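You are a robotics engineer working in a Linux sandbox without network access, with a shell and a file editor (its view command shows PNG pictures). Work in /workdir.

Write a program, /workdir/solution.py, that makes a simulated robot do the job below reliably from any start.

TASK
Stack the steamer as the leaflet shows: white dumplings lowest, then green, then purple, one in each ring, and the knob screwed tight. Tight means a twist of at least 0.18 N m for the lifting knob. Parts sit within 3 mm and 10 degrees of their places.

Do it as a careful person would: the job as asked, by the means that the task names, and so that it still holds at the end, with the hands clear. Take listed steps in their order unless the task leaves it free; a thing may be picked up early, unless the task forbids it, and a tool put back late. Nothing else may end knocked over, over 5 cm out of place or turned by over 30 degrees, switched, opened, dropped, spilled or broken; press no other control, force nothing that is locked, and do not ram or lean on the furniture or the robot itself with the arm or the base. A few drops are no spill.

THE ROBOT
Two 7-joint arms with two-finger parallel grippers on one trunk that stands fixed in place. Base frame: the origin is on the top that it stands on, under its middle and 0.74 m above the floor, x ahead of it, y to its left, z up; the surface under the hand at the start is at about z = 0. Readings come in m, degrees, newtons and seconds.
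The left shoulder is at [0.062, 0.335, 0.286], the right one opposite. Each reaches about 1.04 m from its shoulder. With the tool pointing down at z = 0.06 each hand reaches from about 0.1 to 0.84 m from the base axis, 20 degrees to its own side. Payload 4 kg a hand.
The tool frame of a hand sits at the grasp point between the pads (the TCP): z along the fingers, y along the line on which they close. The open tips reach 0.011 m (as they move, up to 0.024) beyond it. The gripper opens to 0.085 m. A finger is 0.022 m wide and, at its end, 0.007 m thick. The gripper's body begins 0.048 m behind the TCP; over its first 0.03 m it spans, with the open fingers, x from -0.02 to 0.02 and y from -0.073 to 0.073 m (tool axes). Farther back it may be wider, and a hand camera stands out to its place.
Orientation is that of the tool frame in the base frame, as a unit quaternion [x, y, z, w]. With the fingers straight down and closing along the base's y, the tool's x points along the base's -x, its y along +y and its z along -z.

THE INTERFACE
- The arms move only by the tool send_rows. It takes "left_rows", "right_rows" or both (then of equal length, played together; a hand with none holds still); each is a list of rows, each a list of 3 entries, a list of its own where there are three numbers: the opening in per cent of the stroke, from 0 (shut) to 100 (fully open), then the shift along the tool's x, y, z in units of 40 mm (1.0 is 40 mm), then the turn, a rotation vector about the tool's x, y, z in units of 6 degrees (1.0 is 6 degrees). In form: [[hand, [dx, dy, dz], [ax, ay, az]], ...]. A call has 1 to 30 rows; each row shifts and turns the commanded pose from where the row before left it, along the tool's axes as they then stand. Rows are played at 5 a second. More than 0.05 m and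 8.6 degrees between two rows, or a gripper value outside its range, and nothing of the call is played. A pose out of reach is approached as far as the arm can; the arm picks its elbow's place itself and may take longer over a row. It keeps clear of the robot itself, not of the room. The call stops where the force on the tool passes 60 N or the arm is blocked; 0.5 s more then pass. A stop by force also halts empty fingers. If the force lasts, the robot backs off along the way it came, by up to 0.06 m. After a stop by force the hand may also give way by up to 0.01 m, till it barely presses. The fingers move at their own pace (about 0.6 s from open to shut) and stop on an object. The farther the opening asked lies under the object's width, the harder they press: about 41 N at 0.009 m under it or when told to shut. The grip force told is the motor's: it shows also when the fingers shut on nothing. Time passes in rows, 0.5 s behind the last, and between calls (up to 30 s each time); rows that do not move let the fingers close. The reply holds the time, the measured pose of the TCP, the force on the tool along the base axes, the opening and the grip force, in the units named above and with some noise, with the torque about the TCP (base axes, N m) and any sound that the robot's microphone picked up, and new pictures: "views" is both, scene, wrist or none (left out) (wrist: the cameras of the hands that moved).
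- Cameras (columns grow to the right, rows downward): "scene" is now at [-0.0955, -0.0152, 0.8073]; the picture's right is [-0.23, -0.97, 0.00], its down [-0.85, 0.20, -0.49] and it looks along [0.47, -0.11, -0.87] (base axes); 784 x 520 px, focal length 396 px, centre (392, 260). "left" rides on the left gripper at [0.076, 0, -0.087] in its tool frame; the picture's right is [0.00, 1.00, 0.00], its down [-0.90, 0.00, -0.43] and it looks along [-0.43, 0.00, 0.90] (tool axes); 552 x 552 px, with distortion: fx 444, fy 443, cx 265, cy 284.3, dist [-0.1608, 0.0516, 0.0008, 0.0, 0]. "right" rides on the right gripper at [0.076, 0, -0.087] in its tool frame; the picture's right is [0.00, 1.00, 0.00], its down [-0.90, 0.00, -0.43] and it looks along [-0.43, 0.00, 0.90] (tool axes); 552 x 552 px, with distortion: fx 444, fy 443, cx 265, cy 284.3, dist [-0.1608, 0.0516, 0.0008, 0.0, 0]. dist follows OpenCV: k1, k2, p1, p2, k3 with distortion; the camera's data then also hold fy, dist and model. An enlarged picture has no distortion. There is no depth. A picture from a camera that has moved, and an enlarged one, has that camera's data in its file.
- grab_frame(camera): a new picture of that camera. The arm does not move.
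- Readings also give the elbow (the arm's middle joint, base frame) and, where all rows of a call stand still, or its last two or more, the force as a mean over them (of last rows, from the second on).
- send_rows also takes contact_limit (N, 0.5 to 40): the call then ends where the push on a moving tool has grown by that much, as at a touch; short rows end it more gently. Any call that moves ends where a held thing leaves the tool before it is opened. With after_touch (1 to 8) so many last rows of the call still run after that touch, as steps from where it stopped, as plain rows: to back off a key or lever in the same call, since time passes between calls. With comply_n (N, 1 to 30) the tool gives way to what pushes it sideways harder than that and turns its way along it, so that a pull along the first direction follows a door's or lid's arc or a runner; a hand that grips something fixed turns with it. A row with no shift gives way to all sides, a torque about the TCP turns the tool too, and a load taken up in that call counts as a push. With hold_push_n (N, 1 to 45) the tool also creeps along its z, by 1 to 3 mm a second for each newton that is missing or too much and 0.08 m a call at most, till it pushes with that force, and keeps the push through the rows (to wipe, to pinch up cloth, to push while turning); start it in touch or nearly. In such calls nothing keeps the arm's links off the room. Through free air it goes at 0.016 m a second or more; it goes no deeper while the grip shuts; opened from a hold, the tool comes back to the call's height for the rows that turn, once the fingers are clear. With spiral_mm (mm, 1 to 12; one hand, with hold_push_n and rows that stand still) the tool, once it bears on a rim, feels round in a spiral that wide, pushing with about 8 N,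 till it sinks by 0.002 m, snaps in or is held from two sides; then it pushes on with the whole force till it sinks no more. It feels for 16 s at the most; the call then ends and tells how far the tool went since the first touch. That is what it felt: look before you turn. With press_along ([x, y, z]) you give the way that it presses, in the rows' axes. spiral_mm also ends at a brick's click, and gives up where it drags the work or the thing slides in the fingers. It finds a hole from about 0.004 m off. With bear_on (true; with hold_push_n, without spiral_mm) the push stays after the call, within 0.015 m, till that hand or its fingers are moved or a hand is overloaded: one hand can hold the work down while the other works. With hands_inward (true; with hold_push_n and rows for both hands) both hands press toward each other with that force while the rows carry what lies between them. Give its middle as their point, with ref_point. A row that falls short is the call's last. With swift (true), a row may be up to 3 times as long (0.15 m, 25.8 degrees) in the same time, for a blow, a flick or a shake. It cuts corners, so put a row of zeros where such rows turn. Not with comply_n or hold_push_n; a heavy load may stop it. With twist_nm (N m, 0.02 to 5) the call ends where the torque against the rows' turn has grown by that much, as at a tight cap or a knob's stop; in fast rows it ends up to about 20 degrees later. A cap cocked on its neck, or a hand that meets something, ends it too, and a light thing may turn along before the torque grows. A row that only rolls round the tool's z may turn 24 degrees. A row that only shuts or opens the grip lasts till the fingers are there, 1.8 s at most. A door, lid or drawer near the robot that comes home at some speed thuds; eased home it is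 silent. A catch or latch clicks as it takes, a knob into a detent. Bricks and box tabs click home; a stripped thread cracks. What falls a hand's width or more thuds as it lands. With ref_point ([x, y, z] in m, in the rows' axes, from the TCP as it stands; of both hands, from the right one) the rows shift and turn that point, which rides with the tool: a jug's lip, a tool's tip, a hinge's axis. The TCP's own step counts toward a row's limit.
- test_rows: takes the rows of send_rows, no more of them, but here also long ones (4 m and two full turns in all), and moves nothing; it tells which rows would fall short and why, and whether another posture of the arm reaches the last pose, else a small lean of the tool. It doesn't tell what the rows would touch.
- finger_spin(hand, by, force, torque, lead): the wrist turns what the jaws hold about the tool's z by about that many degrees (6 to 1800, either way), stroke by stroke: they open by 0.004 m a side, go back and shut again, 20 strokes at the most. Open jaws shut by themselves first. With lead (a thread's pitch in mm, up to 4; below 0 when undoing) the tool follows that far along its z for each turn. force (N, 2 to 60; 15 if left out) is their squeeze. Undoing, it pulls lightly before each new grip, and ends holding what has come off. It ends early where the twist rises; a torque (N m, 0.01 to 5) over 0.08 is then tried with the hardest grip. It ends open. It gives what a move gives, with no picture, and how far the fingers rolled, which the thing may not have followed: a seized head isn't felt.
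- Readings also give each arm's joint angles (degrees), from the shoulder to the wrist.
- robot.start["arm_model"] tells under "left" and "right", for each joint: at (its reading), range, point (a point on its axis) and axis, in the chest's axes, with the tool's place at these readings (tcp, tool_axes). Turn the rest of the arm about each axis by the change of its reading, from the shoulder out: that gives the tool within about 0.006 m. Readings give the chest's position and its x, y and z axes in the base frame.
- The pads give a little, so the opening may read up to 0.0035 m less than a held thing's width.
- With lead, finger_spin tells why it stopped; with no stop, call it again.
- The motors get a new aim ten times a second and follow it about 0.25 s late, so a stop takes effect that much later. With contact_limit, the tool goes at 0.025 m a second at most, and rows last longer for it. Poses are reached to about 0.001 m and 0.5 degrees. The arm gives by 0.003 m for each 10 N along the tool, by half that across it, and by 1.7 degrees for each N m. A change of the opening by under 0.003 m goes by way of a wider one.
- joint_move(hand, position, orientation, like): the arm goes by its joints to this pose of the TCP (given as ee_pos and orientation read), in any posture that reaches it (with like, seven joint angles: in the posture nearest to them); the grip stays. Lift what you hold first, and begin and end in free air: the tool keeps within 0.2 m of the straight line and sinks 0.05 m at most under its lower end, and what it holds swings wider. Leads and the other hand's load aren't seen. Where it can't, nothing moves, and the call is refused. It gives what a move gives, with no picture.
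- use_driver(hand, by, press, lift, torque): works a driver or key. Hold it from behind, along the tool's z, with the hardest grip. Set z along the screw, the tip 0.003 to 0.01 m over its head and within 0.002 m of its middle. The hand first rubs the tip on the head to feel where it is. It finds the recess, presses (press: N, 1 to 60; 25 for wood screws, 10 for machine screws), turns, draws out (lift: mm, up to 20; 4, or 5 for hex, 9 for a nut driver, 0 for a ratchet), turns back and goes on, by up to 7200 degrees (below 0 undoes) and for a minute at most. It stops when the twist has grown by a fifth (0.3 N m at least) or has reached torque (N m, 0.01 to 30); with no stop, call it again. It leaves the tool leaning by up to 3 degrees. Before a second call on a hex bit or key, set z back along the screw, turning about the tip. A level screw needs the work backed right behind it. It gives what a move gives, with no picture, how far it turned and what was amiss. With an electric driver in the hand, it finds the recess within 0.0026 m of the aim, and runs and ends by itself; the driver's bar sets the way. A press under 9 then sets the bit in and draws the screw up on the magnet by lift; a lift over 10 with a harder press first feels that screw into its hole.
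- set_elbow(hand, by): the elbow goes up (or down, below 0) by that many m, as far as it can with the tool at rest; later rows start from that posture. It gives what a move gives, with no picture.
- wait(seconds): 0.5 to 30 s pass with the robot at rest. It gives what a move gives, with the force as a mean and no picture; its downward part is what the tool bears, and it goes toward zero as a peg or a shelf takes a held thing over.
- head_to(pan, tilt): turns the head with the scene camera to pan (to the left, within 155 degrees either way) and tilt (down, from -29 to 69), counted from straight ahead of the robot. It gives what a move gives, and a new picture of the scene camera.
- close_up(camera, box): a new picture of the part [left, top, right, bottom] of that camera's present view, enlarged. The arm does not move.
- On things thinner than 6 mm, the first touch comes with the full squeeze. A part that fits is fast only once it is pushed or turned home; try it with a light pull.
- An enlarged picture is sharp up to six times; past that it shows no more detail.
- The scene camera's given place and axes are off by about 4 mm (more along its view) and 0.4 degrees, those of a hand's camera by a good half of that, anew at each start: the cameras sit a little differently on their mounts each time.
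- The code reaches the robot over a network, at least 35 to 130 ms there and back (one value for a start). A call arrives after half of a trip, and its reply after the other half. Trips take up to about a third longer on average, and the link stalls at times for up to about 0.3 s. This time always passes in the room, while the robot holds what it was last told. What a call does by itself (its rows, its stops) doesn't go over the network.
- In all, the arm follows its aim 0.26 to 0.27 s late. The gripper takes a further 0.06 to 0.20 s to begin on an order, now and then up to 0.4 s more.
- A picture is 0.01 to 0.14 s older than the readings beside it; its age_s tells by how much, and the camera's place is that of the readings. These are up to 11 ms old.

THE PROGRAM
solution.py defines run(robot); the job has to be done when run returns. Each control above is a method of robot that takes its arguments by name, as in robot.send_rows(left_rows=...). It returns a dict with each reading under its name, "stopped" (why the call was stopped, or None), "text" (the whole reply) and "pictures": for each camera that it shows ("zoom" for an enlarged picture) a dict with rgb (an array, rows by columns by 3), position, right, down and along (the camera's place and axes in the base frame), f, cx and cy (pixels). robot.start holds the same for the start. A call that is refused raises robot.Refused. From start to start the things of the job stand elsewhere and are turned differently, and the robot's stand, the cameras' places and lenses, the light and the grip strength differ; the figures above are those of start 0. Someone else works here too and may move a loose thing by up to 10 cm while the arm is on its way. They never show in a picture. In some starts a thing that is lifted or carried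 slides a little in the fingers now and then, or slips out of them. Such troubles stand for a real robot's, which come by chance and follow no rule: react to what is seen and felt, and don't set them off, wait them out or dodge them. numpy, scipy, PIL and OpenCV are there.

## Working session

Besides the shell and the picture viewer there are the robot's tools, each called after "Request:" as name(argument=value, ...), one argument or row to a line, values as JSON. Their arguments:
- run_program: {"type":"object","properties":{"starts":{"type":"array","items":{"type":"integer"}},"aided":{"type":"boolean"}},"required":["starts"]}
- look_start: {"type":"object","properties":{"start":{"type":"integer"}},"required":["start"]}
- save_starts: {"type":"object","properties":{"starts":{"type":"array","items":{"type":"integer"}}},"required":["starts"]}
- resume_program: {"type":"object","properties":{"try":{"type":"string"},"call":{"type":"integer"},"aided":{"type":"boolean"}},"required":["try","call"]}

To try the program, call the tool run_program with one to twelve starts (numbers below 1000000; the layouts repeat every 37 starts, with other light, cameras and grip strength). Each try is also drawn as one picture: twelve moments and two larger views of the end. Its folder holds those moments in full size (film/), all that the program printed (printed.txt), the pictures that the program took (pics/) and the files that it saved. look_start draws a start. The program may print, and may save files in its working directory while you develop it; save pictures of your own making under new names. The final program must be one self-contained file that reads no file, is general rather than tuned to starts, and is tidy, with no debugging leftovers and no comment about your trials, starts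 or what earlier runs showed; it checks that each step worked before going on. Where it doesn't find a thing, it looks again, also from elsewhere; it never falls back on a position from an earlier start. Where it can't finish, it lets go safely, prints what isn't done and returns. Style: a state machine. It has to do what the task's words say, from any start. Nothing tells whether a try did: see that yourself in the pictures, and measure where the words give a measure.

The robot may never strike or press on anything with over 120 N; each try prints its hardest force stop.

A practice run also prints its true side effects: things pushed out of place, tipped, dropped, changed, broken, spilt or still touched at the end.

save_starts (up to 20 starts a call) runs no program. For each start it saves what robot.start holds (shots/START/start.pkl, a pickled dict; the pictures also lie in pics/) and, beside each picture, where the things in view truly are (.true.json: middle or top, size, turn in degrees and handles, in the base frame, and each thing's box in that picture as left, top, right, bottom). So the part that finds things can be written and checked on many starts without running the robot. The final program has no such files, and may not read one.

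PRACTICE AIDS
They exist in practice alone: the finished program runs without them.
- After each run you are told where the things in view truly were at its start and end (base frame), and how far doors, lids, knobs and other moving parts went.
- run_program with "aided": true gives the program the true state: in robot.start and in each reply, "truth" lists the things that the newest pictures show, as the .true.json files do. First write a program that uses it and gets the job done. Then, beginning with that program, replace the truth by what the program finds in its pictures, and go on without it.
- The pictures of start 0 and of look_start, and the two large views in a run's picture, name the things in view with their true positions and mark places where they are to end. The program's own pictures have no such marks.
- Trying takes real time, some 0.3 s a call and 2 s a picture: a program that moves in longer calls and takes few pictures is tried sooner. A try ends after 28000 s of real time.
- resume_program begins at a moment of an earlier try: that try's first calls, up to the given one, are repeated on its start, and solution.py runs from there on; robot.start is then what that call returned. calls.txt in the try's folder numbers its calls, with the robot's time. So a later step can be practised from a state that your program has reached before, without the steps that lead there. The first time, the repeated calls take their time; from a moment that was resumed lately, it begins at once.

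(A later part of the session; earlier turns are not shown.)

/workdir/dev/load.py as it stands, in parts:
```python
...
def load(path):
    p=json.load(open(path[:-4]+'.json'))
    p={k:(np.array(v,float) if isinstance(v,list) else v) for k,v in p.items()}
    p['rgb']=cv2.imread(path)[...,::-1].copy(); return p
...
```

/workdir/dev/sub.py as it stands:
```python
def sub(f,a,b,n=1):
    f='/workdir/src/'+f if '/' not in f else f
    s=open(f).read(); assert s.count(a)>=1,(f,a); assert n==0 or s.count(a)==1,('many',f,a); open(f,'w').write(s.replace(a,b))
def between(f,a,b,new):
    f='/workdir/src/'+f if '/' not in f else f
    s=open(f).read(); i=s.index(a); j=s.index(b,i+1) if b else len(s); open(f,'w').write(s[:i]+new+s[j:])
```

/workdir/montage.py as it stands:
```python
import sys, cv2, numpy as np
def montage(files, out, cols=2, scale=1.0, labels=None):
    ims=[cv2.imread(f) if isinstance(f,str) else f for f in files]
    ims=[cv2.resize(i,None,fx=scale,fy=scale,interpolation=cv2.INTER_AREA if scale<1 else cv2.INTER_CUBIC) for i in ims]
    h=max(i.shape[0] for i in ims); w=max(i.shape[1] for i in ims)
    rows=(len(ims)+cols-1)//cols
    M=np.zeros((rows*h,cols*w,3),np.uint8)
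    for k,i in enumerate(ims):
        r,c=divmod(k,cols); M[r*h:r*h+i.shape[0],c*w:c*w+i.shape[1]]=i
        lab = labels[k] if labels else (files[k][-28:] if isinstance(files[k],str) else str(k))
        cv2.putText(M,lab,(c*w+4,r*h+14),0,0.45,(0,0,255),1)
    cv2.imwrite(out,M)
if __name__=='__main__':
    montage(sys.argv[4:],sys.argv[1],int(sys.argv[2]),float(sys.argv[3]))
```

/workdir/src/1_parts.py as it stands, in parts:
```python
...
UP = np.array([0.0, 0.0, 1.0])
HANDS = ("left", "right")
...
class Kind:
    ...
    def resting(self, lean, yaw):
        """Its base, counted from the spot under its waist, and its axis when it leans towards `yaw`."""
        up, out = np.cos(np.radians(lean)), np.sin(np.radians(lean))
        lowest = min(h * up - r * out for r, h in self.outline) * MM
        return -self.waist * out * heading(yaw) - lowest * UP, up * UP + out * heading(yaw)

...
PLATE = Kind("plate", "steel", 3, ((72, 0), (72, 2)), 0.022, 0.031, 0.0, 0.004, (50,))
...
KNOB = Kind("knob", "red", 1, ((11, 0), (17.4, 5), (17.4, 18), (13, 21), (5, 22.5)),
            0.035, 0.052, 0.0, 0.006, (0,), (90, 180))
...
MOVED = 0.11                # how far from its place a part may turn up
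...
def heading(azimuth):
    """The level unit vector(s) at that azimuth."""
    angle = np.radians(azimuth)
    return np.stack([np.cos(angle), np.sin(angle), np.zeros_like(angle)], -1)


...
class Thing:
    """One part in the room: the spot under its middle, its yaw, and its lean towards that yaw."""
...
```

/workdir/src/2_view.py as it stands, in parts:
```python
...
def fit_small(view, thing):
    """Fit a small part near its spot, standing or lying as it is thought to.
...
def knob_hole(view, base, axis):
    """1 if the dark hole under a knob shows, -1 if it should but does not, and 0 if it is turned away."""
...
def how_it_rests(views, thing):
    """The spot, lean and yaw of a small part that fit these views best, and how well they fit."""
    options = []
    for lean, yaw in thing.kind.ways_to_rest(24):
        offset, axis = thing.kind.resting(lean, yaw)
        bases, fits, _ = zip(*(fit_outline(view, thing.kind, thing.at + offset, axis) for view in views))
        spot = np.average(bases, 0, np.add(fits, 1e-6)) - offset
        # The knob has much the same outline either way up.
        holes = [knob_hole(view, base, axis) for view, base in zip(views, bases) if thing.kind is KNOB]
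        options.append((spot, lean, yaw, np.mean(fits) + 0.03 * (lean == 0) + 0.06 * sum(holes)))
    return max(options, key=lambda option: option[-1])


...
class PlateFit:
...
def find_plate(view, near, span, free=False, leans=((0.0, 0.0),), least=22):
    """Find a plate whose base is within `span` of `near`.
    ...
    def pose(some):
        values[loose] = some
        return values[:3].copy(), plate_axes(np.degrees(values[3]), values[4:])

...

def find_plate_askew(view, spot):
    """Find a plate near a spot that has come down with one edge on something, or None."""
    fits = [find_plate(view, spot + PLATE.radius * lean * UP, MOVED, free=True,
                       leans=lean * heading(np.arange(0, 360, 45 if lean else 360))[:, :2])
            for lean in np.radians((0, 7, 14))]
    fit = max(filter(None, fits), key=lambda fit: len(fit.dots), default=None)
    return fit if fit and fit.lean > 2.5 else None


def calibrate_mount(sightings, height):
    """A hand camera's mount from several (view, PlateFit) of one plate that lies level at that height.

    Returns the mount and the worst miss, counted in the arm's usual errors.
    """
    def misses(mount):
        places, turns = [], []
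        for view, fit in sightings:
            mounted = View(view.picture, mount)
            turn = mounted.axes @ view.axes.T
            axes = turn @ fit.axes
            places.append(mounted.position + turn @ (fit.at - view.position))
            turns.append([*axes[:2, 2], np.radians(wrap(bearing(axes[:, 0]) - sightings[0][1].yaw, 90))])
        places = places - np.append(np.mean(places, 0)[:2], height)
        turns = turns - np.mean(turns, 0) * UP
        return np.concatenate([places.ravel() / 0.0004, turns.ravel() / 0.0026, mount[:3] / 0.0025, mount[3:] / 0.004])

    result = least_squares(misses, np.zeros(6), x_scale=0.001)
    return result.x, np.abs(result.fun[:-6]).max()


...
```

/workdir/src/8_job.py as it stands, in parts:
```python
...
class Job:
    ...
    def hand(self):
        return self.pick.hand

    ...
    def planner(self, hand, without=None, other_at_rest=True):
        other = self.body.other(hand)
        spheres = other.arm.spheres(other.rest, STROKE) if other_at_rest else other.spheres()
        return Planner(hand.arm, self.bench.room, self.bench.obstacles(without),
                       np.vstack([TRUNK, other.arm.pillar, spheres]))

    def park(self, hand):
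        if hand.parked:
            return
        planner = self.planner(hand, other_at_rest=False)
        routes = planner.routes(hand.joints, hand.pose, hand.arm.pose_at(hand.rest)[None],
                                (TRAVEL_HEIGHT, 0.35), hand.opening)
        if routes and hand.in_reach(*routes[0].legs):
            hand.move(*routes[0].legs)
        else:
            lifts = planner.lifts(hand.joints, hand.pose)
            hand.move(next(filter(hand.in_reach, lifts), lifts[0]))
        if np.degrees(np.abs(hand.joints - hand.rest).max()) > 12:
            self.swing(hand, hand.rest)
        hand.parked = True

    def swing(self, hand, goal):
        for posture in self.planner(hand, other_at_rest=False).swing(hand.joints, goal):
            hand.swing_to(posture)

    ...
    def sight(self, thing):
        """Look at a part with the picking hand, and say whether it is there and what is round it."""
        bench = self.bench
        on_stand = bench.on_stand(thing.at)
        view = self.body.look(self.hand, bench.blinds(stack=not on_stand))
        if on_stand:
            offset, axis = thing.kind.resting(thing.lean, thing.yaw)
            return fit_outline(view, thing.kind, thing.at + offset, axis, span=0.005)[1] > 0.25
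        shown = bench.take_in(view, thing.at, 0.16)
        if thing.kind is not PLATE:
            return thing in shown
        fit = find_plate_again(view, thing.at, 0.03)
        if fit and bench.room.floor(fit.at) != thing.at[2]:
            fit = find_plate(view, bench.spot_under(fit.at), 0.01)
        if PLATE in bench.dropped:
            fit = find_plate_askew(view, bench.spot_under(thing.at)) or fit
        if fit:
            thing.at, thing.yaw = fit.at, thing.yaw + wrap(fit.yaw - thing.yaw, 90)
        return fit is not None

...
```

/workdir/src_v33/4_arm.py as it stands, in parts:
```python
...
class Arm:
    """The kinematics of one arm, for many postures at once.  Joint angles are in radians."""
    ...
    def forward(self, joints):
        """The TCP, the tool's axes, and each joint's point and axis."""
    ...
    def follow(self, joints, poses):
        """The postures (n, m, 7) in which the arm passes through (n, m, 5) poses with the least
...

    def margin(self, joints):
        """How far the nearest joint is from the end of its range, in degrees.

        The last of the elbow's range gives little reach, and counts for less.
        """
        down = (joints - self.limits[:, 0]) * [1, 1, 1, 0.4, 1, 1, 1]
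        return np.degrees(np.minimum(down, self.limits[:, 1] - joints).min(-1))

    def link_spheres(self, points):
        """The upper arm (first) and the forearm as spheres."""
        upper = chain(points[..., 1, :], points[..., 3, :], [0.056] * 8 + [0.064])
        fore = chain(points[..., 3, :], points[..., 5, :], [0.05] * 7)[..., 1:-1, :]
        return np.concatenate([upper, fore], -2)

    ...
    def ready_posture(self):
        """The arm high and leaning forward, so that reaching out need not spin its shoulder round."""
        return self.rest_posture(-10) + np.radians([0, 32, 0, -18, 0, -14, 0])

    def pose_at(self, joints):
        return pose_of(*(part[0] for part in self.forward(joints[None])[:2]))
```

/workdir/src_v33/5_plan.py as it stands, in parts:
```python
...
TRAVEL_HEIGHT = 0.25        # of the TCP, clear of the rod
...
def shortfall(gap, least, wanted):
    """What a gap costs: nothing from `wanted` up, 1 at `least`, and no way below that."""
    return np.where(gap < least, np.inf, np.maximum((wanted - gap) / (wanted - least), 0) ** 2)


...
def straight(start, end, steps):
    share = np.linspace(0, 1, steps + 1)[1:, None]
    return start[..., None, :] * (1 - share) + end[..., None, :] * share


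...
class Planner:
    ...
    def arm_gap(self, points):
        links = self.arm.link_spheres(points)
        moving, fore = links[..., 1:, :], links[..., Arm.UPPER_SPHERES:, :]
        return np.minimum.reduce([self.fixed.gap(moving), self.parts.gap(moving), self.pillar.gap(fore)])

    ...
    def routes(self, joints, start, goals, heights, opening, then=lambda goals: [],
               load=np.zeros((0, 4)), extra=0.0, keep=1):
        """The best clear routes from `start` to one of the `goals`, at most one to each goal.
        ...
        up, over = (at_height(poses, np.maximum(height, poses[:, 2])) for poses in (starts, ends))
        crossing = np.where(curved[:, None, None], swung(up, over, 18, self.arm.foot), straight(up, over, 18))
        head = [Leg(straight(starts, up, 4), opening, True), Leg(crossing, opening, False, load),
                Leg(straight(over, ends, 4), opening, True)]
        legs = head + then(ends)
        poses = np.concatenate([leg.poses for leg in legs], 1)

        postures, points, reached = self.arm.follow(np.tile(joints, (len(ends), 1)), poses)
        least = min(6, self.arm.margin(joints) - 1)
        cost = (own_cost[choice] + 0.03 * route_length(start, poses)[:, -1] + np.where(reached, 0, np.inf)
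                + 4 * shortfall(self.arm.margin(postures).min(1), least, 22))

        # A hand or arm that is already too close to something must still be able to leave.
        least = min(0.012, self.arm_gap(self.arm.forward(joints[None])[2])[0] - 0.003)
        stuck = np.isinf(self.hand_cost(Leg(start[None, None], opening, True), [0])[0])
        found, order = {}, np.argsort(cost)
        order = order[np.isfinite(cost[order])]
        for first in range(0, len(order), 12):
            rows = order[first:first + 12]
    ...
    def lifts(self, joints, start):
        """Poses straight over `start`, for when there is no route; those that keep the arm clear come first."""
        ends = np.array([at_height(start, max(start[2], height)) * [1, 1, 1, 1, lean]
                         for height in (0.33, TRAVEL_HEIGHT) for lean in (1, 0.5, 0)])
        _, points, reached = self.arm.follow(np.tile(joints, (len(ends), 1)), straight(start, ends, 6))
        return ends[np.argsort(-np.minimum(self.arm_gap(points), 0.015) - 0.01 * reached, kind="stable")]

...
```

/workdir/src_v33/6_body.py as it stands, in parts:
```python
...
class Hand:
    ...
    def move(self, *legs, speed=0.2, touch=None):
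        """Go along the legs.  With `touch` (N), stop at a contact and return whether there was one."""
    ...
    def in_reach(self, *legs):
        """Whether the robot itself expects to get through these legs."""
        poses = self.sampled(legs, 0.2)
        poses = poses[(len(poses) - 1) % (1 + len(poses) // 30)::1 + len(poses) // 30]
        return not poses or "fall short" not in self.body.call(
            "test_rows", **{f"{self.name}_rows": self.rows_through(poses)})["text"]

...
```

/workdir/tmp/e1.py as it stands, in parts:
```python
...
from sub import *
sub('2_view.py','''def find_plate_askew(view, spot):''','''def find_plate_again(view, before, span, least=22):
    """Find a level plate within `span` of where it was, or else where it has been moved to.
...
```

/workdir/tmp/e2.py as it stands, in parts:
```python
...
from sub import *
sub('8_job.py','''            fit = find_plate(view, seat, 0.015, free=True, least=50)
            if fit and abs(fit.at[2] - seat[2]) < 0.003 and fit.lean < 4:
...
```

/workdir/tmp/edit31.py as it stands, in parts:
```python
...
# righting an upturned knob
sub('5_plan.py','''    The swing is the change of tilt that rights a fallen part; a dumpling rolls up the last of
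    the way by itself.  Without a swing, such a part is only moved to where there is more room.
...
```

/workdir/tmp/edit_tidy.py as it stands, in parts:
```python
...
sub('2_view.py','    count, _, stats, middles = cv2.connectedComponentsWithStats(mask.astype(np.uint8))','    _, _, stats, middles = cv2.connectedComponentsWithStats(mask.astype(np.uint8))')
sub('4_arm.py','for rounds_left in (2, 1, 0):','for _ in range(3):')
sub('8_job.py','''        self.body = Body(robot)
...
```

```bash
cd /workdir && cat > tmp/p7.py <<'E'
exec(open('/workdir/dev/load.py').read())
rows=[]
for s in (75,57):
    D,st=pickle.load(open(f'runs/035_start{s}/arm.pkl','rb')); A={n:Arm(st,n) for n in HANDS}
    for name,k,m,q,part,q1,dt,stop in D:
        a=A[name]; fine=np.vstack([straight(x,y,4) for x,y in zip([a.pose_at(q)]+list(part[:-1]),part)]) if False else part
        p,pts,_=a.follow(q[None],fine[None]); e=np.linalg.norm(pts[0,-1,3]-a.forward(q1[None])[2][0,3])
        rows.append((s,name,k,m,len(part),np.degrees(q),np.degrees(p[0,-1]),np.degrees(q1),e,dt,stop))
j2=np.array([min(r[5][1],r[6][1]) for r in rows]); e=np.array([r[8] for r in rows])
for lo,hi in ((-90,-20),(-20,-10),(-10,-5),(-5,0),(0,5),(5,10),(10,20),(20,40),(40,130)):
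    m=(j2>=lo)&(j2<hi)
    if m.any(): print(lo,hi,m.sum(),'elbow err mm mean %.1f max %.1f'%(1000*e[m].mean(),1000*e[m].max()))
for r in rows:
    if r[8]>0.015: print(r[:5],r[5].round(0),r[6].round(0),r[7].round(0),round(r[8],3),round(r[9],1),r[10])
E
python tmp/p7.py | cut -c1-230 | head -90
```

```text
-90 -20 147 elbow err mm mean 3.3 max 46.0
-20 -10 102 elbow err mm mean 7.7 max 101.1
-10 -5 70 elbow err mm mean 5.0 max 183.8
-5 0 74 elbow err mm mean 0.9 max 7.5
0 5 81 elbow err mm mean 1.0 max 7.8
5 10 57 elbow err mm mean 1.0 max 4.0
10 20 58 elbow err mm mean 1.4 max 23.4
20 40 9 elbow err mm mean 3.5 max 13.2
40 130 2 elbow err mm mean 115.0 max 229.3
(75, 'right', 0, 0, 2) [ 13.  -7.  -9. 103.  11.  71. -43.] [ 14. -11. -18. 109.  20.  71. -69.] [  3. -12. -27. 109.  18.  70. -66.] 0.018 1.2 None
(75, 'right', 0, 0, 2) [  3. -12. -27. 109.  18.  70. -66.] [  1. -12. -41. 112.  26.  76. -92.] [ -9. -14. -47. 112.  24.  74. -89.] 0.023 1.1 None
(75, 'right', 0, 0, 2) [ -9. -14. -47. 112.  24.  74. -89.] [ -16.   -8.  -69.  113.   31.   86. -116.] [ -29.  -15.  -72.  113.   26.   81. -106.] 0.06 1.0 None
(75, 'right', 10, 2, 2) [ -7. -12. -35. 121.   2.  43. -20.] [-16. -14. -47. 123.  11.  44. -45.] [-21. -16. -50. 123.   7.  43. -40.] 0.017 1.0 None
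(75, 'right', 11, 0, 4) [ 11. -10.  -5. 109.   5.  70. -31.] [  7. -26. -27. 127.  13.  67. -72.] [  2. -27. -29. 127.  11.  66. -69.] 0.017 1.6 None
(75, 'left', 6, 0, 2) [ 15.  -6.  -6. 102.   5.  67. -20.] [ 17. -16. -21. 115.  18.  56. -48.] [  3. -18. -29. 115.  12.  54. -40.] 0.033 1.0 None
(75, 'left', 6, 0, 2) [  3. -18. -29. 115.  12.  54. -40.] [ -6. -29. -52. 123.  21.  49. -67.] [-11. -32. -53. 123.  15.  47. -60.] 0.03 1.0 None
(75, 'left', 6, 1, 2) [ 15. -26. -22. 127.  14.  45. -38.] [ 28. -20.   3. 119.   6.  54. -11.] [ 35. -20.   7. 120.  10.  54. -15.] 0.019 1.0 None
(75, 'left', 8, 0, 4) [ 13.  -8. -12. 108.  10.  63. -35.] [   9.  -11.  -53.  125.   37.   65. -105.] [-15. -23. -63. 125.  24.  57. -87.] 0.101 1.6 None
(75, 'left', 12, 0, 2) [ 12.  -7. -20. 108.  12.  62. -43.] [ 14. -10. -40. 118.  30.  60. -84.] [ -2. -13. -51. 118.  26.  58. -77.] 0.034 1.3 None
(75, 'left', 12, 0, 2) [ -2. -13. -51. 118.  26.  58. -77.] [ -29.  -13.  -99.  121.   38.   67. -114.] [-26. -25. -84. 121.  25.  59. -98.] 0.089 1.2 None
(75, 'left', 12, 1, 2) [-63. -12. -98. 104.   4.  68. -70.] [ -94.  -17. -110.   95.  -15.   78.  -48.] [ -92.  -19. -105.   95.  -18.   80.  -45.] 0.016 1.1 None
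(75, 'left', 12, 2, 2) [-104.  -18. -106.   95.  -21.   85.  -38.] [-36.  -7. -62. 107.   2.  72. -64.] [ -76.    6. -113.  107.   14.   74.  -79.] 0.091 1.4 None
(57, 'left', 1, 0, 2) [ 17. -12.  28. 111. -18.  72.  76.] [ 18. -10.  39. 114. -24.  78. 101.] [ 28. -12.  46. 114. -22.  77.  98.] 0.017 1.1 None
(57, 'left', 1, 0, 2) [ 28. -12.  46. 114. -22.  77.  98.] [ 30.  -7.  60. 115. -26.  87. 123.] [ 40. -10.  67. 115. -24.  85. 119.] 0.023 1.0 None
(57, 'left', 1, 0, 2) [ 40. -10.  67. 115. -24.  85. 119.] [ 36.  15.  89. 114. -29. 107. 162.] [ 72. -13.  99. 114. -20.  91. 132.] 0.184 1.4 None
(57, 'left', 1, 2, 2) [ 86.  50. 139. 114. -22. 105.  89.] [ 86.  53. 139. 117. -11. 108.  87.] [118.  29. 132. 117.  -6.  99.  44.] 0.229 2.7 None
(57, 'left', 5, 0, 4) [  5.  -9.   0. 106.  -8.  65.  25.] [ 14. -26.  28. 129. -28.  57.  74.] [ 26. -29.  34. 129. -22.  53.  66.] 0.046 1.5 None
(57, 'left', 7, 0, 2) [  4.  -7.   3. 102.  -5.  70.  22.] [  3. -20.  16. 116. -16.  62.  48.] [ 15. -22.  23. 117. -11.  60.  42.] 0.032 1.1 None
(57, 'left', 8, 1, 4) [  20.   17.  -29.  105.   36.   94. -144.] [  21.   36.  -19.   89.   50.  112. -146.] [  26.   34.  -10.   90.   48.  108. -142.] 0.023 1.4 None
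```

```bash
cd /workdir && grep -B8 -A3 "gap 599" runs/033_start20/printed.txt | cut -c1-160; grep -E "^ *(59[5-9]|60[0-2]) " runs/033_start20/calls.txt; cat > tmp/p8.py <<'E'
import glob,pickle,numpy as np
Q=[]
for f in glob.glob('/workdir/runs/03[0-4]_*/state_*.pkl'):
    d=pickle.load(open(f,'rb'))
    for h,v in zip(('left','right'),d['hands']):
        if not v['parked']: Q.append((d['readings'][h+'_joint angles'],f[14:],h,d['readings'][h+'_ee_pos']))
q=np.array([x[0] for x in Q]); print(len(q))
for p in (0,0.2,1,5,50,95,99,99.8,100): print(p,np.percentile(q,p,axis=0).round(0))
for x in Q:
    if x[0][1]<-3 or abs(x[0][2])>100: print(x)
E
python tmp/p8.py | head -50; cat tmp/t5.py
```

```text
    cpu 2.5
[ 889.4] #581 choose
[ 889.4] #581 examine
    rests 597 3 purple dumpling (array([0.1888, 0.1408, 0.    ]), 0, 0.0, np.float32(0.9248488)) ('purple d', [0.189, 0.14, 0.015], 116.0, 0)
    cpu 3.9
[ 923.8] #597 choose
    pick left purple dumpling [0.1888 0.1408 0.    ] grip [-60. -25.] cost 2.0 rest   cpu 0.3
[ 923.8] #597 approach
   gap 599 right [0.477 0.01  0.936 0.936 0.936 0.529 0.58 ]
    sight 603 True [0.1882 0.1421 0.    ] d [-0.5496  1.3252] ('purple d', [0.189, 0.14, 0.015], 116.0, 0)
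[ 936.7] #603 grasp
    sight 605 True [0.1889 0.1406 0.    ] d [ 0.6678 -1.523 ] ('purple d', [0.189, 0.14, 0.015], 116.0, 0)
595 919.4 s test_rows
596 923.8 s send_rows
597 923.8 s grab_frame
598 924.9 s test_rows
599 929.7 s send_rows
600 932.9 s joint_move
601 933.0 s test_rows
602 936.7 s send_rows
3718
0 [-158. -110. -163.   37. -141. -106. -166.]
0.2 [-125.  -79. -133.   41. -120.  -86. -158.]
1 [ -77.  -41. -103.   52.  -60.  -26. -154.]
5 [ -36.    7.  -72.   64.  -35.   23. -140.]
50 [ 30.  39. -16. 105.   9.  57.   8.]
95 [ 85.  68.  36. 126.  52.  90. 126.]
99 [100.  78.  91. 132.  86.  97. 150.]
99.8 [119.  84. 122. 138. 129. 104. 158.]
100 [134. 106. 130. 139. 156. 109. 167.]
([76.8, -87.5, 119.7, 131.4, 29.5, 39.4, 97.7], '033_start23/state_0597.pkl', 'left', [0.3008, 0.3208, 0.0604])
([73.0, -96.3, 111.4, 132.6, 43.8, 45.9, 80.7], '033_start23/state_0574.pkl', 'left', [0.296, 0.317, 0.0592])
([104.6, -78.7, 117.5, 133.2, 46.5, 31.9, 74.6], '033_start23/state_0624.pkl', 'left', [0.3171, 0.2564, 0.0274])
([-131.5, -55.1, -104.1, 113.2, -48.1, 81.7, 35.4], '033_start23/state_0727.pkl', 'left', [0.3501, 0.2613, 0.0968])
([98.1, 51.9, 121.3, 113.5, -42.8, 97.4, -100.0], '033_start23/state_0892.pkl', 'left', [0.3018, 0.1467, 0.2677])
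([73.7, -93.7, 113.9, 131.7, 39.6, 44.4, 85.9], '033_start23/state_0613.pkl', 'left', [0.297, 0.3208, 0.0594])
([1.2, 56.0, -101.4, 91.9, 55.2, 98.0, 100.1], '031_start52/state_0632.pkl', 'right', [0.351, -0.0285, 0.2672])
([-95.9, -17.5, -140.7, 112.2, -31.3, 32.1, 34.8], '033_start74/state_0034.pkl', 'left', [0.3203, -0.082, 0.2247])
([-22.8, 68.6, -102.8, 96.2, 42.6, 90.9, 69.7], '033_start74/state_0986.pkl', 'right', [0.3606, -0.1228, 0.2244])
([-12.2, 54.3, -108.0, 103.3, 51.2, 96.4, 76.7], '033_start74/state_0983.pkl', 'right', [0.3349, -0.1078, 0.2663])
([-83.1, -30.7, -115.4, 105.2, -46.1, 41.4, 33.2], '030_start18/state_0034.pkl', 'left', [0.3744, -0.0878, 0.2253])
([-117.4, -50.4, -131.9, 138.0, -124.3, 75.4, 151.7], '030_start18/state_0056.pkl', 'left', [0.3705, -0.044, 0.0908])
([-96.8, -32.6, -116.3, 102.5, -59.6, 57.8, 79.0], '030_start18/state_0059.pkl', 'left', [0.3874, -0.0801, 0.2245])
([-157.0, -61.6, -138.7, 111.5, -87.6, 86.0, 166.6], '030_start18/state_0043.pkl', 'left', [0.4668, 0.1034, 0.032])
([91.5, -47.1, 118.2, 137.6, 32.9, 59.8, -49.3], '031_start48/state_0488.pkl', 'right', [0.1439, -0.3985, 0.0952])
([98.5, -56.5, 130.2, 138.5, 45.4, 50.4, -55.9], '031_start48/state_0485.pkl', 'right', [0.1443, -0.3989, 0.0307])
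([-35.9, 51.4, -111.1, 109.4, 47.0, 93.4, 97.7], '031_start48/state_0688.pkl', 'right', [0.3529, -0.2216, 0.2662])
([105.7, -79.0, 121.2, 125.8, 34.6, 56.0, 106.9], '034_start116/state_0428.pkl', 'left', [0.2325, 0.2954, 0.0297])
([-14.3, -27.9, -56.0, 124.6, 1.4, 62.7, -71.0], '034_start57/state_0696.pkl', 'left', [0.2328, 0.195, 0.2838])
([-137.8, -12.4, -129.1, 120.6, -40.2, 62.5, 120.8], '033_start20/state_0035.pkl', 'left', [0.3599, 0.1807, 0.2229])
([36.9, -14.4, -35.1, 123.0, -8.5, 69.1, -127.8], '034_start61/state_0774.pkl', 'left', [0.0828, 0.1264, 0.2697])
([-70.8, -30.2, -106.6, 111.3, -47.3, 40.5, 31.6], '034_start61/state_0035.pkl', 'left', [0.3274, -0.0751, 0.2235])
([-80.8, -21.2, -103.4, 119.9, -53.0, 44.0, 68.4], '030_start44/state_0034.pkl', 'left', [0.3478, 0.0105, 0.2252])
([-13.4, 70.1, -102.6, 91.1, 49.0, 85.9, 51.9], '030_start44/state_0628.pkl', 'right', [0.3844, -0.036, 0.2242])
([3.7, 56.5, -101.2, 91.2, 55.8, 98.4, 98.4], '031_start49/state_0616.pkl', 'right', [0.3442, -0.0158, 0.2662])
([-14.5, 70.0, -101.0, 86.8, 48.5, 87.6, 57.1], '034_start63/state_0854.pkl', 'right', [0.4131, -0.0474, 0.2251])
([27.8, -5.2, -13.5, 130.9, 18.2, 50.3, 97.1], '031_start54/state_0534.pkl', 'right', [0.2916, -0.2252, 0.223])
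([-39.7, 66.4, -101.6, 99.2, 38.9, 94.3, 83.7], '031_start54/state_0675.pkl', 'right', [0.3666, -0.2364, 0.224])
([-37.3, 49.4, -111.2, 111.1, 45.3, 91.3, 79.7], '031_start54/state_0672.pkl', 'right', [0.3411, -0.221, 0.2661])
([-33.3, 49.0, -113.2, 112.8, 44.0, 91.0, 97.4], '030_start40/state_0750.pkl', 'right', [0.3165, -0.1994, 0.2672])
([14.9, -110.5, -90.7, 127.6, -46.5, 76.5, -69.9], '031_start46/state_0575.pkl', 'left', [0.0777, 0.1545, 0.0596])
([48.2, -9.3, 18.3, 98.0, -2.6, 85.7, -64.0], '031_start46/state_0547.pkl', 'right', [0.298, -0.1802, 0.3996])
([-142.0, -28.8, -133.2, 99.2, -35.5, 85.1, 154.7], '031_start46/state_0036.pkl', 'left', [0.387, 0.1668, 0.2246])
([92.6, -78.3, 124.5, 113.9, 18.8, 68.9, 121.1], '034_start78/state_0748.pkl', 'left', [0.2583, 0.3647, 0.0664])
([125.5, -27.4, 100.4, 119.7, 2.0, 57.4, 94.4], '033_start80/state_0631.pkl', 'left', [0.314, 0.1759, 0.2246])
([111.8, -72.6, 121.9, 122.5, 33.6, 64.7, 116.8], '033_start80/state_0620.pkl', 'left', [0.2222, 0.3303, 0.0394])
([100.7, 48.0, 118.9, 114.1, -40.6, 93.2, -93.0], '033_start80/state_0815.pkl', 'left', [0.3, 0.1504, 0.2668])
([47.5, -55.5, 87.2, 113.9, 6.2, 69.7, 87.6], '033_start80/state_0244.pkl', 'left', [0.2731, 0.5141, 0.2738])
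([53.7, -55.5, 90.1, 123.1, 7.1, 55.5, 85.0], '033_start80/state_0242.pkl', 'left', [0.3109, 0.4672, 0.237])
([57.5, -67.1, 110.9, 124.3, 19.6, 47.1, 95.4], '033_start80/state_0254.pkl', 'left', [0.2879, 0.4978, 0.1087])
exec(open('/workdir/dev/load.py').read())
class Fake:
    class Refused(Exception): pass
    def __init__(s,st): s.start=st
def setq(job,hand,q):
    tcp,tool=(p[0] for p in hand.arm.forward(q[None])[:2]); r=job.body.readings=dict(job.body.readings)
    r[hand.name+'_joint angles']=np.degrees(q); r[hand.name+'_ee_pos']=tcp; r[hand.name+'_orientation']=Rotation.from_matrix(tool).as_quat(); hand.aim_at(tcp,tool)
def setup(s):
    st=pickle.load(open(f'shots/{s}/start.pkl','rb')); T=json.load(open(f'shots/{s}/pics/000_scene.true.json'))['things']
    job=Job(Fake(st)); body=job.body
    v=body.view('scene',st['pictures']['scene']); body.tints['scene']=wood_tint(v,level_grid(np.array([0.35,0,0]),0.35,0.005).reshape(-1,3)); v=body.view('scene',v.picture)
    b=job.bench=Bench(TableMap([v]).room())
    for t in T:
        k={'steamer stand':STAND,'steaming plate':PLATE,'spacer sleeve':SLEEVE,'white dumpling':WHITE,'green dumpling':GREEN,'purple dumpling':PURPLE}[t['name']]
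        th=Thing(k,np.array([*t['centre'][:2],t['foot_top_z'][0]]),t['yaw'])
        if k is STAND: b.stand=th
        else: b.loose.append(th)
    b.take_in(body.view('scene',v.picture,b.blinds()),np.array([0.35,0,0]),0.85,sure=False)
    furniture=Obstacles(boxes=b.room.furniture())
    for hand in body.hands:
        hand.rest=max([hand.arm.rest_posture(o) for o in (30,20,10,0,-10)],key=lambda j:min(furniture.gap(hand.arm.spheres(j,STROKE)[None,:-13])[0],0.05))
        hand.calibrated=True
    return job
if __name__=='__main__':
  for s in map(int,sys.argv[1:]):
    job=setup(s); b=job.bench; out=[]; t0=time.time()
    for h in job.body.hands:
        r=job.planner(h,other_at_rest=False).routes(h.joints,h.pose,h.arm.pose_at(h.rest)[None],(TRAVEL_HEIGHT,0.35),h.opening)
        out.append('park%s:%s'%(h.name[0],'%.0f'%r[0].cost if r else 'NONE')); setq(job,h,h.rest); h.parked=True
    while b.steps_left():
        kind,tier=job.step
        def put(at=None):
            b.stacked.append(Thing(kind,(b.free_rings()[0] if at is None else at) if kind in DUMPLINGS else b.stand.at+seat_height(kind,tier)*UP,b.stand.yaw))
        if not b.of_kind(kind): put(); continue
        t=time.time()
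        try:
            things=list(b.loose)
            if job.choose() is not State.APPROACH: b.loose=things; raise CannotFinish
        except CannotFinish as e:
            out.append(f'\n  FAIL {kind.name} {[t.at.round(3) for t in b.of_kind(kind)]}\n'); b.loose.remove(b.of_kind(kind)[0]); put(); continue
        p=job.pick; h=p.hand; o=job.body.other(h); setq(job,o,o.rest); o.parked=True; h.parked=False
        setq(job,h,p.route.joints); g=p.route.legs[-1][-1]; hold=usual_hold(kind,g[4],0,g[3]-p.thing.yaw); b.loose.remove(p.thing)
        c=job.plan_carry(job.planner(h),h.joints,g,hold,p.aside); setq(job,h,c.joints); at=hold.place(c.legs[3][-1])
        out.append('%s%s%s%.0f(%.0fs)'%(kind.name[:2],h.name[0].upper(),'*'*p.aside+'^'*p.from_rest,p.cost,time.time()-t))
        if p.aside: b.loose.append(Thing(kind,at,c.legs[3][-1][3]-hold.turn))
        else:
            put(at)
            goals=looking_at(b.stand.at+ROD_TOP*UP,AZIMUTHS,CAMERA_LEAN,0.15)
            r=job.planner(h).routes(h.joints,h.pose,goals,(0.0,TRAVEL_HEIGHT,0.33),STROKE)
            if r: setq(job,h,r[0].joints); out[-1]+='i%.0f'%r[0].cost
            else: out[-1]+='iNONE'
    print(s,' '.join(out),'total %.0fs'%(time.time()-t0),flush=True)
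```

```bash
cd /workdir && cp -r src src_v34 && cat > tmp/e3.py <<'E'
import sys; sys.path.insert(0,'/workdir/dev')
from sub import *
between('4_arm.py','    def margin(self, joints):','    def link_spheres','''    def margins(self, joints):
        """How far each joint is from the end of its usable range, in degrees.

        The last of the elbow's range gives little reach, and counts for less.  The upper arm may
        hardly lean back, because from there the arm swings its elbow round unforeseeably.
        """
        lowest = np.where(np.arange(7) == 1, np.radians(-12), self.limits[:, 0])
        return np.degrees(np.minimum((joints - lowest) * [1, 1, 1, 0.4, 1, 1, 1], self.limits[:, 1] - joints))

''')
sub('5_plan.py','''        least = min(6, self.arm.margin(joints) - 1)
''','''        least = np.minimum(6, self.arm.margins(joints) - 1)
''')
sub('5_plan.py','''shortfall(self.arm.margin(postures).min(1), least, 22))''','''shortfall(self.arm.margins(postures).min(1), least, 22).max(1))''')
sub('5_plan.py','''        _, points, reached = self.arm.follow(np.tile(joints, (len(ends), 1)), straight(start, ends, 6))
        return ends[np.argsort(-np.minimum(self.arm_gap(points), 0.015) - 0.01 * reached, kind="stable")]''',
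'''        postures, points, reached = self.arm.follow(np.tile(joints, (len(ends), 1)), straight(start, ends, 6))
        usable = reached & (self.arm.margins(postures).min((1, 2)) > 0)
        return ends[np.argsort(-np.minimum(self.arm_gap(points), 0.015) - 0.01 * usable, kind="stable")]''')
between('8_job.py','        routes = planner.routes(hand.joints, hand.pose, hand.arm.pose_at(hand.rest)[None],','        hand.parked = True','''        routes = planner.routes(hand.joints, hand.pose, hand.arm.pose_at(hand.arm.ready_posture())[None],
                                (TRAVEL_HEIGHT, 0.35), hand.opening)
        if routes and hand.in_reach(*routes[0].legs):
            hand.move(*routes[0].legs)
        elif hand.pose[2] < TRAVEL_HEIGHT:
            lifts = planner.lifts(hand.joints, hand.pose)
            hand.move(next(filter(hand.in_reach, lifts), lifts[0]))
        self.swing(hand, hand.rest)
''')
between('2_view.py','''        offset, axis = thing.kind.resting(lean, yaw)
        bases, fits, _''','''        options.append((spot, lean, yaw''','''        offset, axis = thing.kind.resting(lean, yaw)
        sightings = [fit_small(view, Thing(thing.kind, thing.at, yaw, lean)) for view in views]
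        fits = [seen.fit + 1e-6 for seen in sightings]
        spot = np.average([seen.at for seen in sightings], 0, fits)
        # The knob has much the same outline either way up.
        holes = [knob_hole(view, seen.at + offset, axis) for view, seen in zip(views, sightings) if thing.kind is KNOB]
''')
between('2_view.py','def find_plate_askew','def calibrate_mount','''def find_plate_propped(view, spot):
    """Find a plate near a spot that has come down on something, level or with one edge, or None."""
    slopes = np.radians((0, 7, 14))
    fits = [find_plate(view, spot + max(PLATE.radius * slope, 0.008) * UP, MOVED, free=True,
                       leans=slope * heading(np.arange(0, 360, 45 if slope else 360))[:, :2]) for slope in slopes]
    fits.append(find_plate(view, spot, MOVED, free=True))
    fit = max(filter(None, fits), key=lambda fit: len(fit.dots), default=None)
    return fit if fit and (fit.lean > 2.5 or fit.at[2] > spot[2] + 0.006) else None


''')
sub('8_job.py','find_plate_askew','find_plate_propped')
E
python tmp/e3.py; grep -n "margin(" src/*; sed -i 's/WHITE/DUMPLINGS[0]/; s/GREEN/DUMPLINGS[1]/; s/PURPLE/DUMPLINGS[2]/; s/h.arm.pose_at(h.rest)\[None\]/h.arm.pose_at(h.arm.ready_posture())[None]/' tmp/t5.py; ls shots | sort -n | tr '\n' ' '; (timeout 500 python tmp/t5.py $(seq 0 13) > tmp/t5a.txt 2>&1 &  timeout 500 python tmp/t5.py $(seq 14 26) > tmp/t5b.txt 2>&1; wait); cat tmp/t5a.txt tmp/t5b.txt | sed 's/([0-9]*s)//g'
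```

```text
0 1 2 3 4 5 6 7 8 9 10 11 12 13 14 15 16 17 18 19 0 parkl:1 parkr:1 plL^3i0 whR^1i0 whR1i0 whR2i0 whR2i0 slR4i1 plR3i0 grR1i0 grR2i0 grR2i0 grR5i0 slR^4i0 plR^5i0 puR2i0 puR2i0 puR2i0 puR2i0 slL^4i0 knR^2i0 total 15s
1 parkl:1 parkr:1 plR^2i0 whR4i0 whR2i0 whR9i1 slL^4i0 plR^2i0 grR1i1 grR1i0 grR2i0 slR2i0 plL^2i0 puR^1i0 puR1i1 puR2i1 puR5i2 slR2i0 knR3i1 total 10s
2 parkl:1 parkr:1 plR^2i0 whL^4i0 whR^1i0 whR7i0 slL^3i0 plR^2i0 grR2i0 grR2i1 grR2i0 grR1i0 slL^4i0 plR^2i1 puR1i0 puR1i0 puR4i0 puR2i0 slR*15 slR2i0 knR2i0 total 20s
3 parkl:1 parkr:1 plR^2i0 whR3i1 whR3i1 whR2i0 whR*18 whL^2i0 slL2i0 plR^2i0 grR1i1 grR1i1 grR^9i1 slR3i0 plL^3i1 puR^1i1 puR2i0 puR2i1 slL^2i0 knR^3i2 total 27s
4 parkl:1 parkr:1 plL*^12 plL3i0 whL1i0 whR^1i0 whR2i0 whR3i1 slR4i1 plL^5i0 grL3i0 grL2i0 grR^3i0 grR2i0 slR4i0 plR3i0 puR1i0 puR2i0 puR2i0 puL^12i0 slR^2i0 knL*^14 knR^2i0 total 23s
5 parkl:1 parkr:1 plL^3i0 whR^2i0 whR3i0 whR2i0 whL^8i0 slR^6i0 plR2i0 grR1i0 grR2i0 grL^7i1 grL2i0 slR^2i0 plL^4i0 puL1i0 puR^1i0 puR2i0 slR18i0 knR2i0 total 39s
6 parkl:1 parkr:1 plL^3i0 whL1i1 whL1i1 whL3i1 whR^2i0 slR4i0 plR5i0 grR1i0 grR1i0 grR2i0 grL^3i1 slR^7i0 plL^5i1 puL2i1 puL1i0 puR^1i0 puL^2i1 total 12s
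7 parkl:1 parkr:1 plL^3i0 whL1i0 whR^1i0 whR1i0 whR2i0 slR2i0 plR3i0 grR3i0 grR2i0 grR4i0 grR2i0 slL^4i0 plR^3i1 puR1i0 puR2i0 puR1i0 slR2i0 knR9i0 total 11s
8 parkl:1 parkr:1 plR^3i0 whR1i0 whR2i0 whR4i1 whR3i1 slL^3i0 plR^4i0 grL^1i1 grL2i0 grL3i1 grL4i1 slL2i0 plL4i0 puR^1i0 puR2i0 puR2i0 puR3i1 slR^9i0 knR4i0 total 13s
9 parkl:1 parkr:1 plL^2i0 whL1i0 whR^1i0 whR2i1 whR3i0 slR2i0 plL^4i0 grL1i0 grL1i0 grL3i0 grR^2i0 slR6i0 plR4i0 puR2i0 puR2i0 puR2i0 puR3i0 slR^10i1 knL*^15 knR^2i0 total 16s
10 parkl:1 parkr:1 plL^3i0 whR^1i0 whR2i0 whR3i0 whR1i0 slL^4i0 plR^2i0 grR1i0 grR1i0 grR1i0 grR2i0 slL^2i0 plL2i0 puL1i0 puR^1i0 puR1i0 puR2i0 slR2i0 knR2i0 total 10s
11 parkl:1 parkr:1 plR^2i0 whR1i0 whR1i1 whR7i1 whR15i2 slR2i0 plR2i0 grR1i1 grR2i0 grR2i0 slL^2i0 plL3i0 puR^1i0 puR1i0 slR7i0 knR*12 knR2i1 total 17s
12 parkl:1 parkr:4 plL^3i0 whR^1i0 whR1i0 whR2i0 whR2i0 slR2i0 plR3i0 grR1i0 grR2i0 grR3i0 grR3i0 slL^3i0 plR^2i0 puR4i0 puR1i0 puR3i0 puR1i0 slR2i0 knR2i0 total 9s
Traceback (most recent call last):
  File "/workdir/tmp/t5.py", line 43, in <module>
    c=job.plan_carry(job.planner(h),h.joints,g,hold,p.aside); setq(job,h,c.joints); at=hold.place(c.legs[3][-1])
                                                                         ^^^^^^^^
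AttributeError: 'NoneType' object has no attribute 'joints'
14 parkl:1 parkr:5 plL^3i0 whL1i0 whL1i0 whR^1i0 whR3i0 slR4i0 plR3i0 grR1i0 grR1i0 grL^3i0 grR^1i0 slL^4i0 plR^3i1 puR1i0 puR2i0 puR1i0 puR3i0 slL^4i0 knR^2i0 total 10s
15 parkl:1 parkr:4 plL^3i0 whL1i1 whR^1i0 whR1i0 whR2i0 slR2i0 plR3i0 grR1i0 grR2i0 grR2i0 grR1i0 slL^4i0 plR^2i0 puR1i0 puR1i0 puR4i0 slR2i0 knR2i0 total 8s
16 parkl:1 parkr:1 plL^3i0 whR^1i0 whR1i0 whR2i0 whR2i0 slL^3i0 plR^2i0 grR1i0 grR1i0 grR1i0 grR2i0 slL^3i0 plR^3i1 puR1i0 puR2i0 puR2i0 puR1i0 slL^3i0 knL2i0 total 9s
17 parkl:1 parkr:1 plR^2i0 whR2i0 whR2i1 whR2i1 whL*^16 whL2i0 slL2i0 plR^2i0 grR2i0 grR1i1 grR3i0 grR*12 grL^2i0 slR^2i0 plL^2i0 puR^1i1 puR1i1 puR2i0 slR2i0 knL^2i1 total 27s
18 parkl:1 parkr:1 plR^2i0 whR1i0 whR4i0 whR1i0 whR4i0 slR2i0 plR2i0 grR2i0 grR1i0 grR2i0 slR4i0 plR3i0 puR1i0 puR1i0 puR3i0 puR8i0 slR3i0 knL^2i0 total 12s
19 parkl:1 parkr:9 plL^3i0 whL2i1 whR^1i0 whR2i0 whR1i0 slR2i0 plR3i0 grR2i0 grR4i0 grR1i0 grR2i0 slL^3i0 plR^2i1 puR1i0 puR1i0 puR3i0 puR^4i0 slL^7i0 knL2i0 total 12s
Traceback (most recent call last):
  File "/workdir/tmp/t5.py", line 26, in <module>
    job=setup; b=job.bench; out=[]; t0=time.time()
  File "/workdir/tmp/t5.py", line 9, in setup
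    st=pickle.load(open(f'shots/{s}/start.pkl','rb')); T=json.load(open(f'shots/{s}/pics/000_scene.true.json'))['things']
                   ~~~~^^^^^^^^^^^^^^^^^^^^^^^^^^^^^
FileNotFoundError: [Errno 2] No such file or directory: 'shots/20/start.pkl'
```

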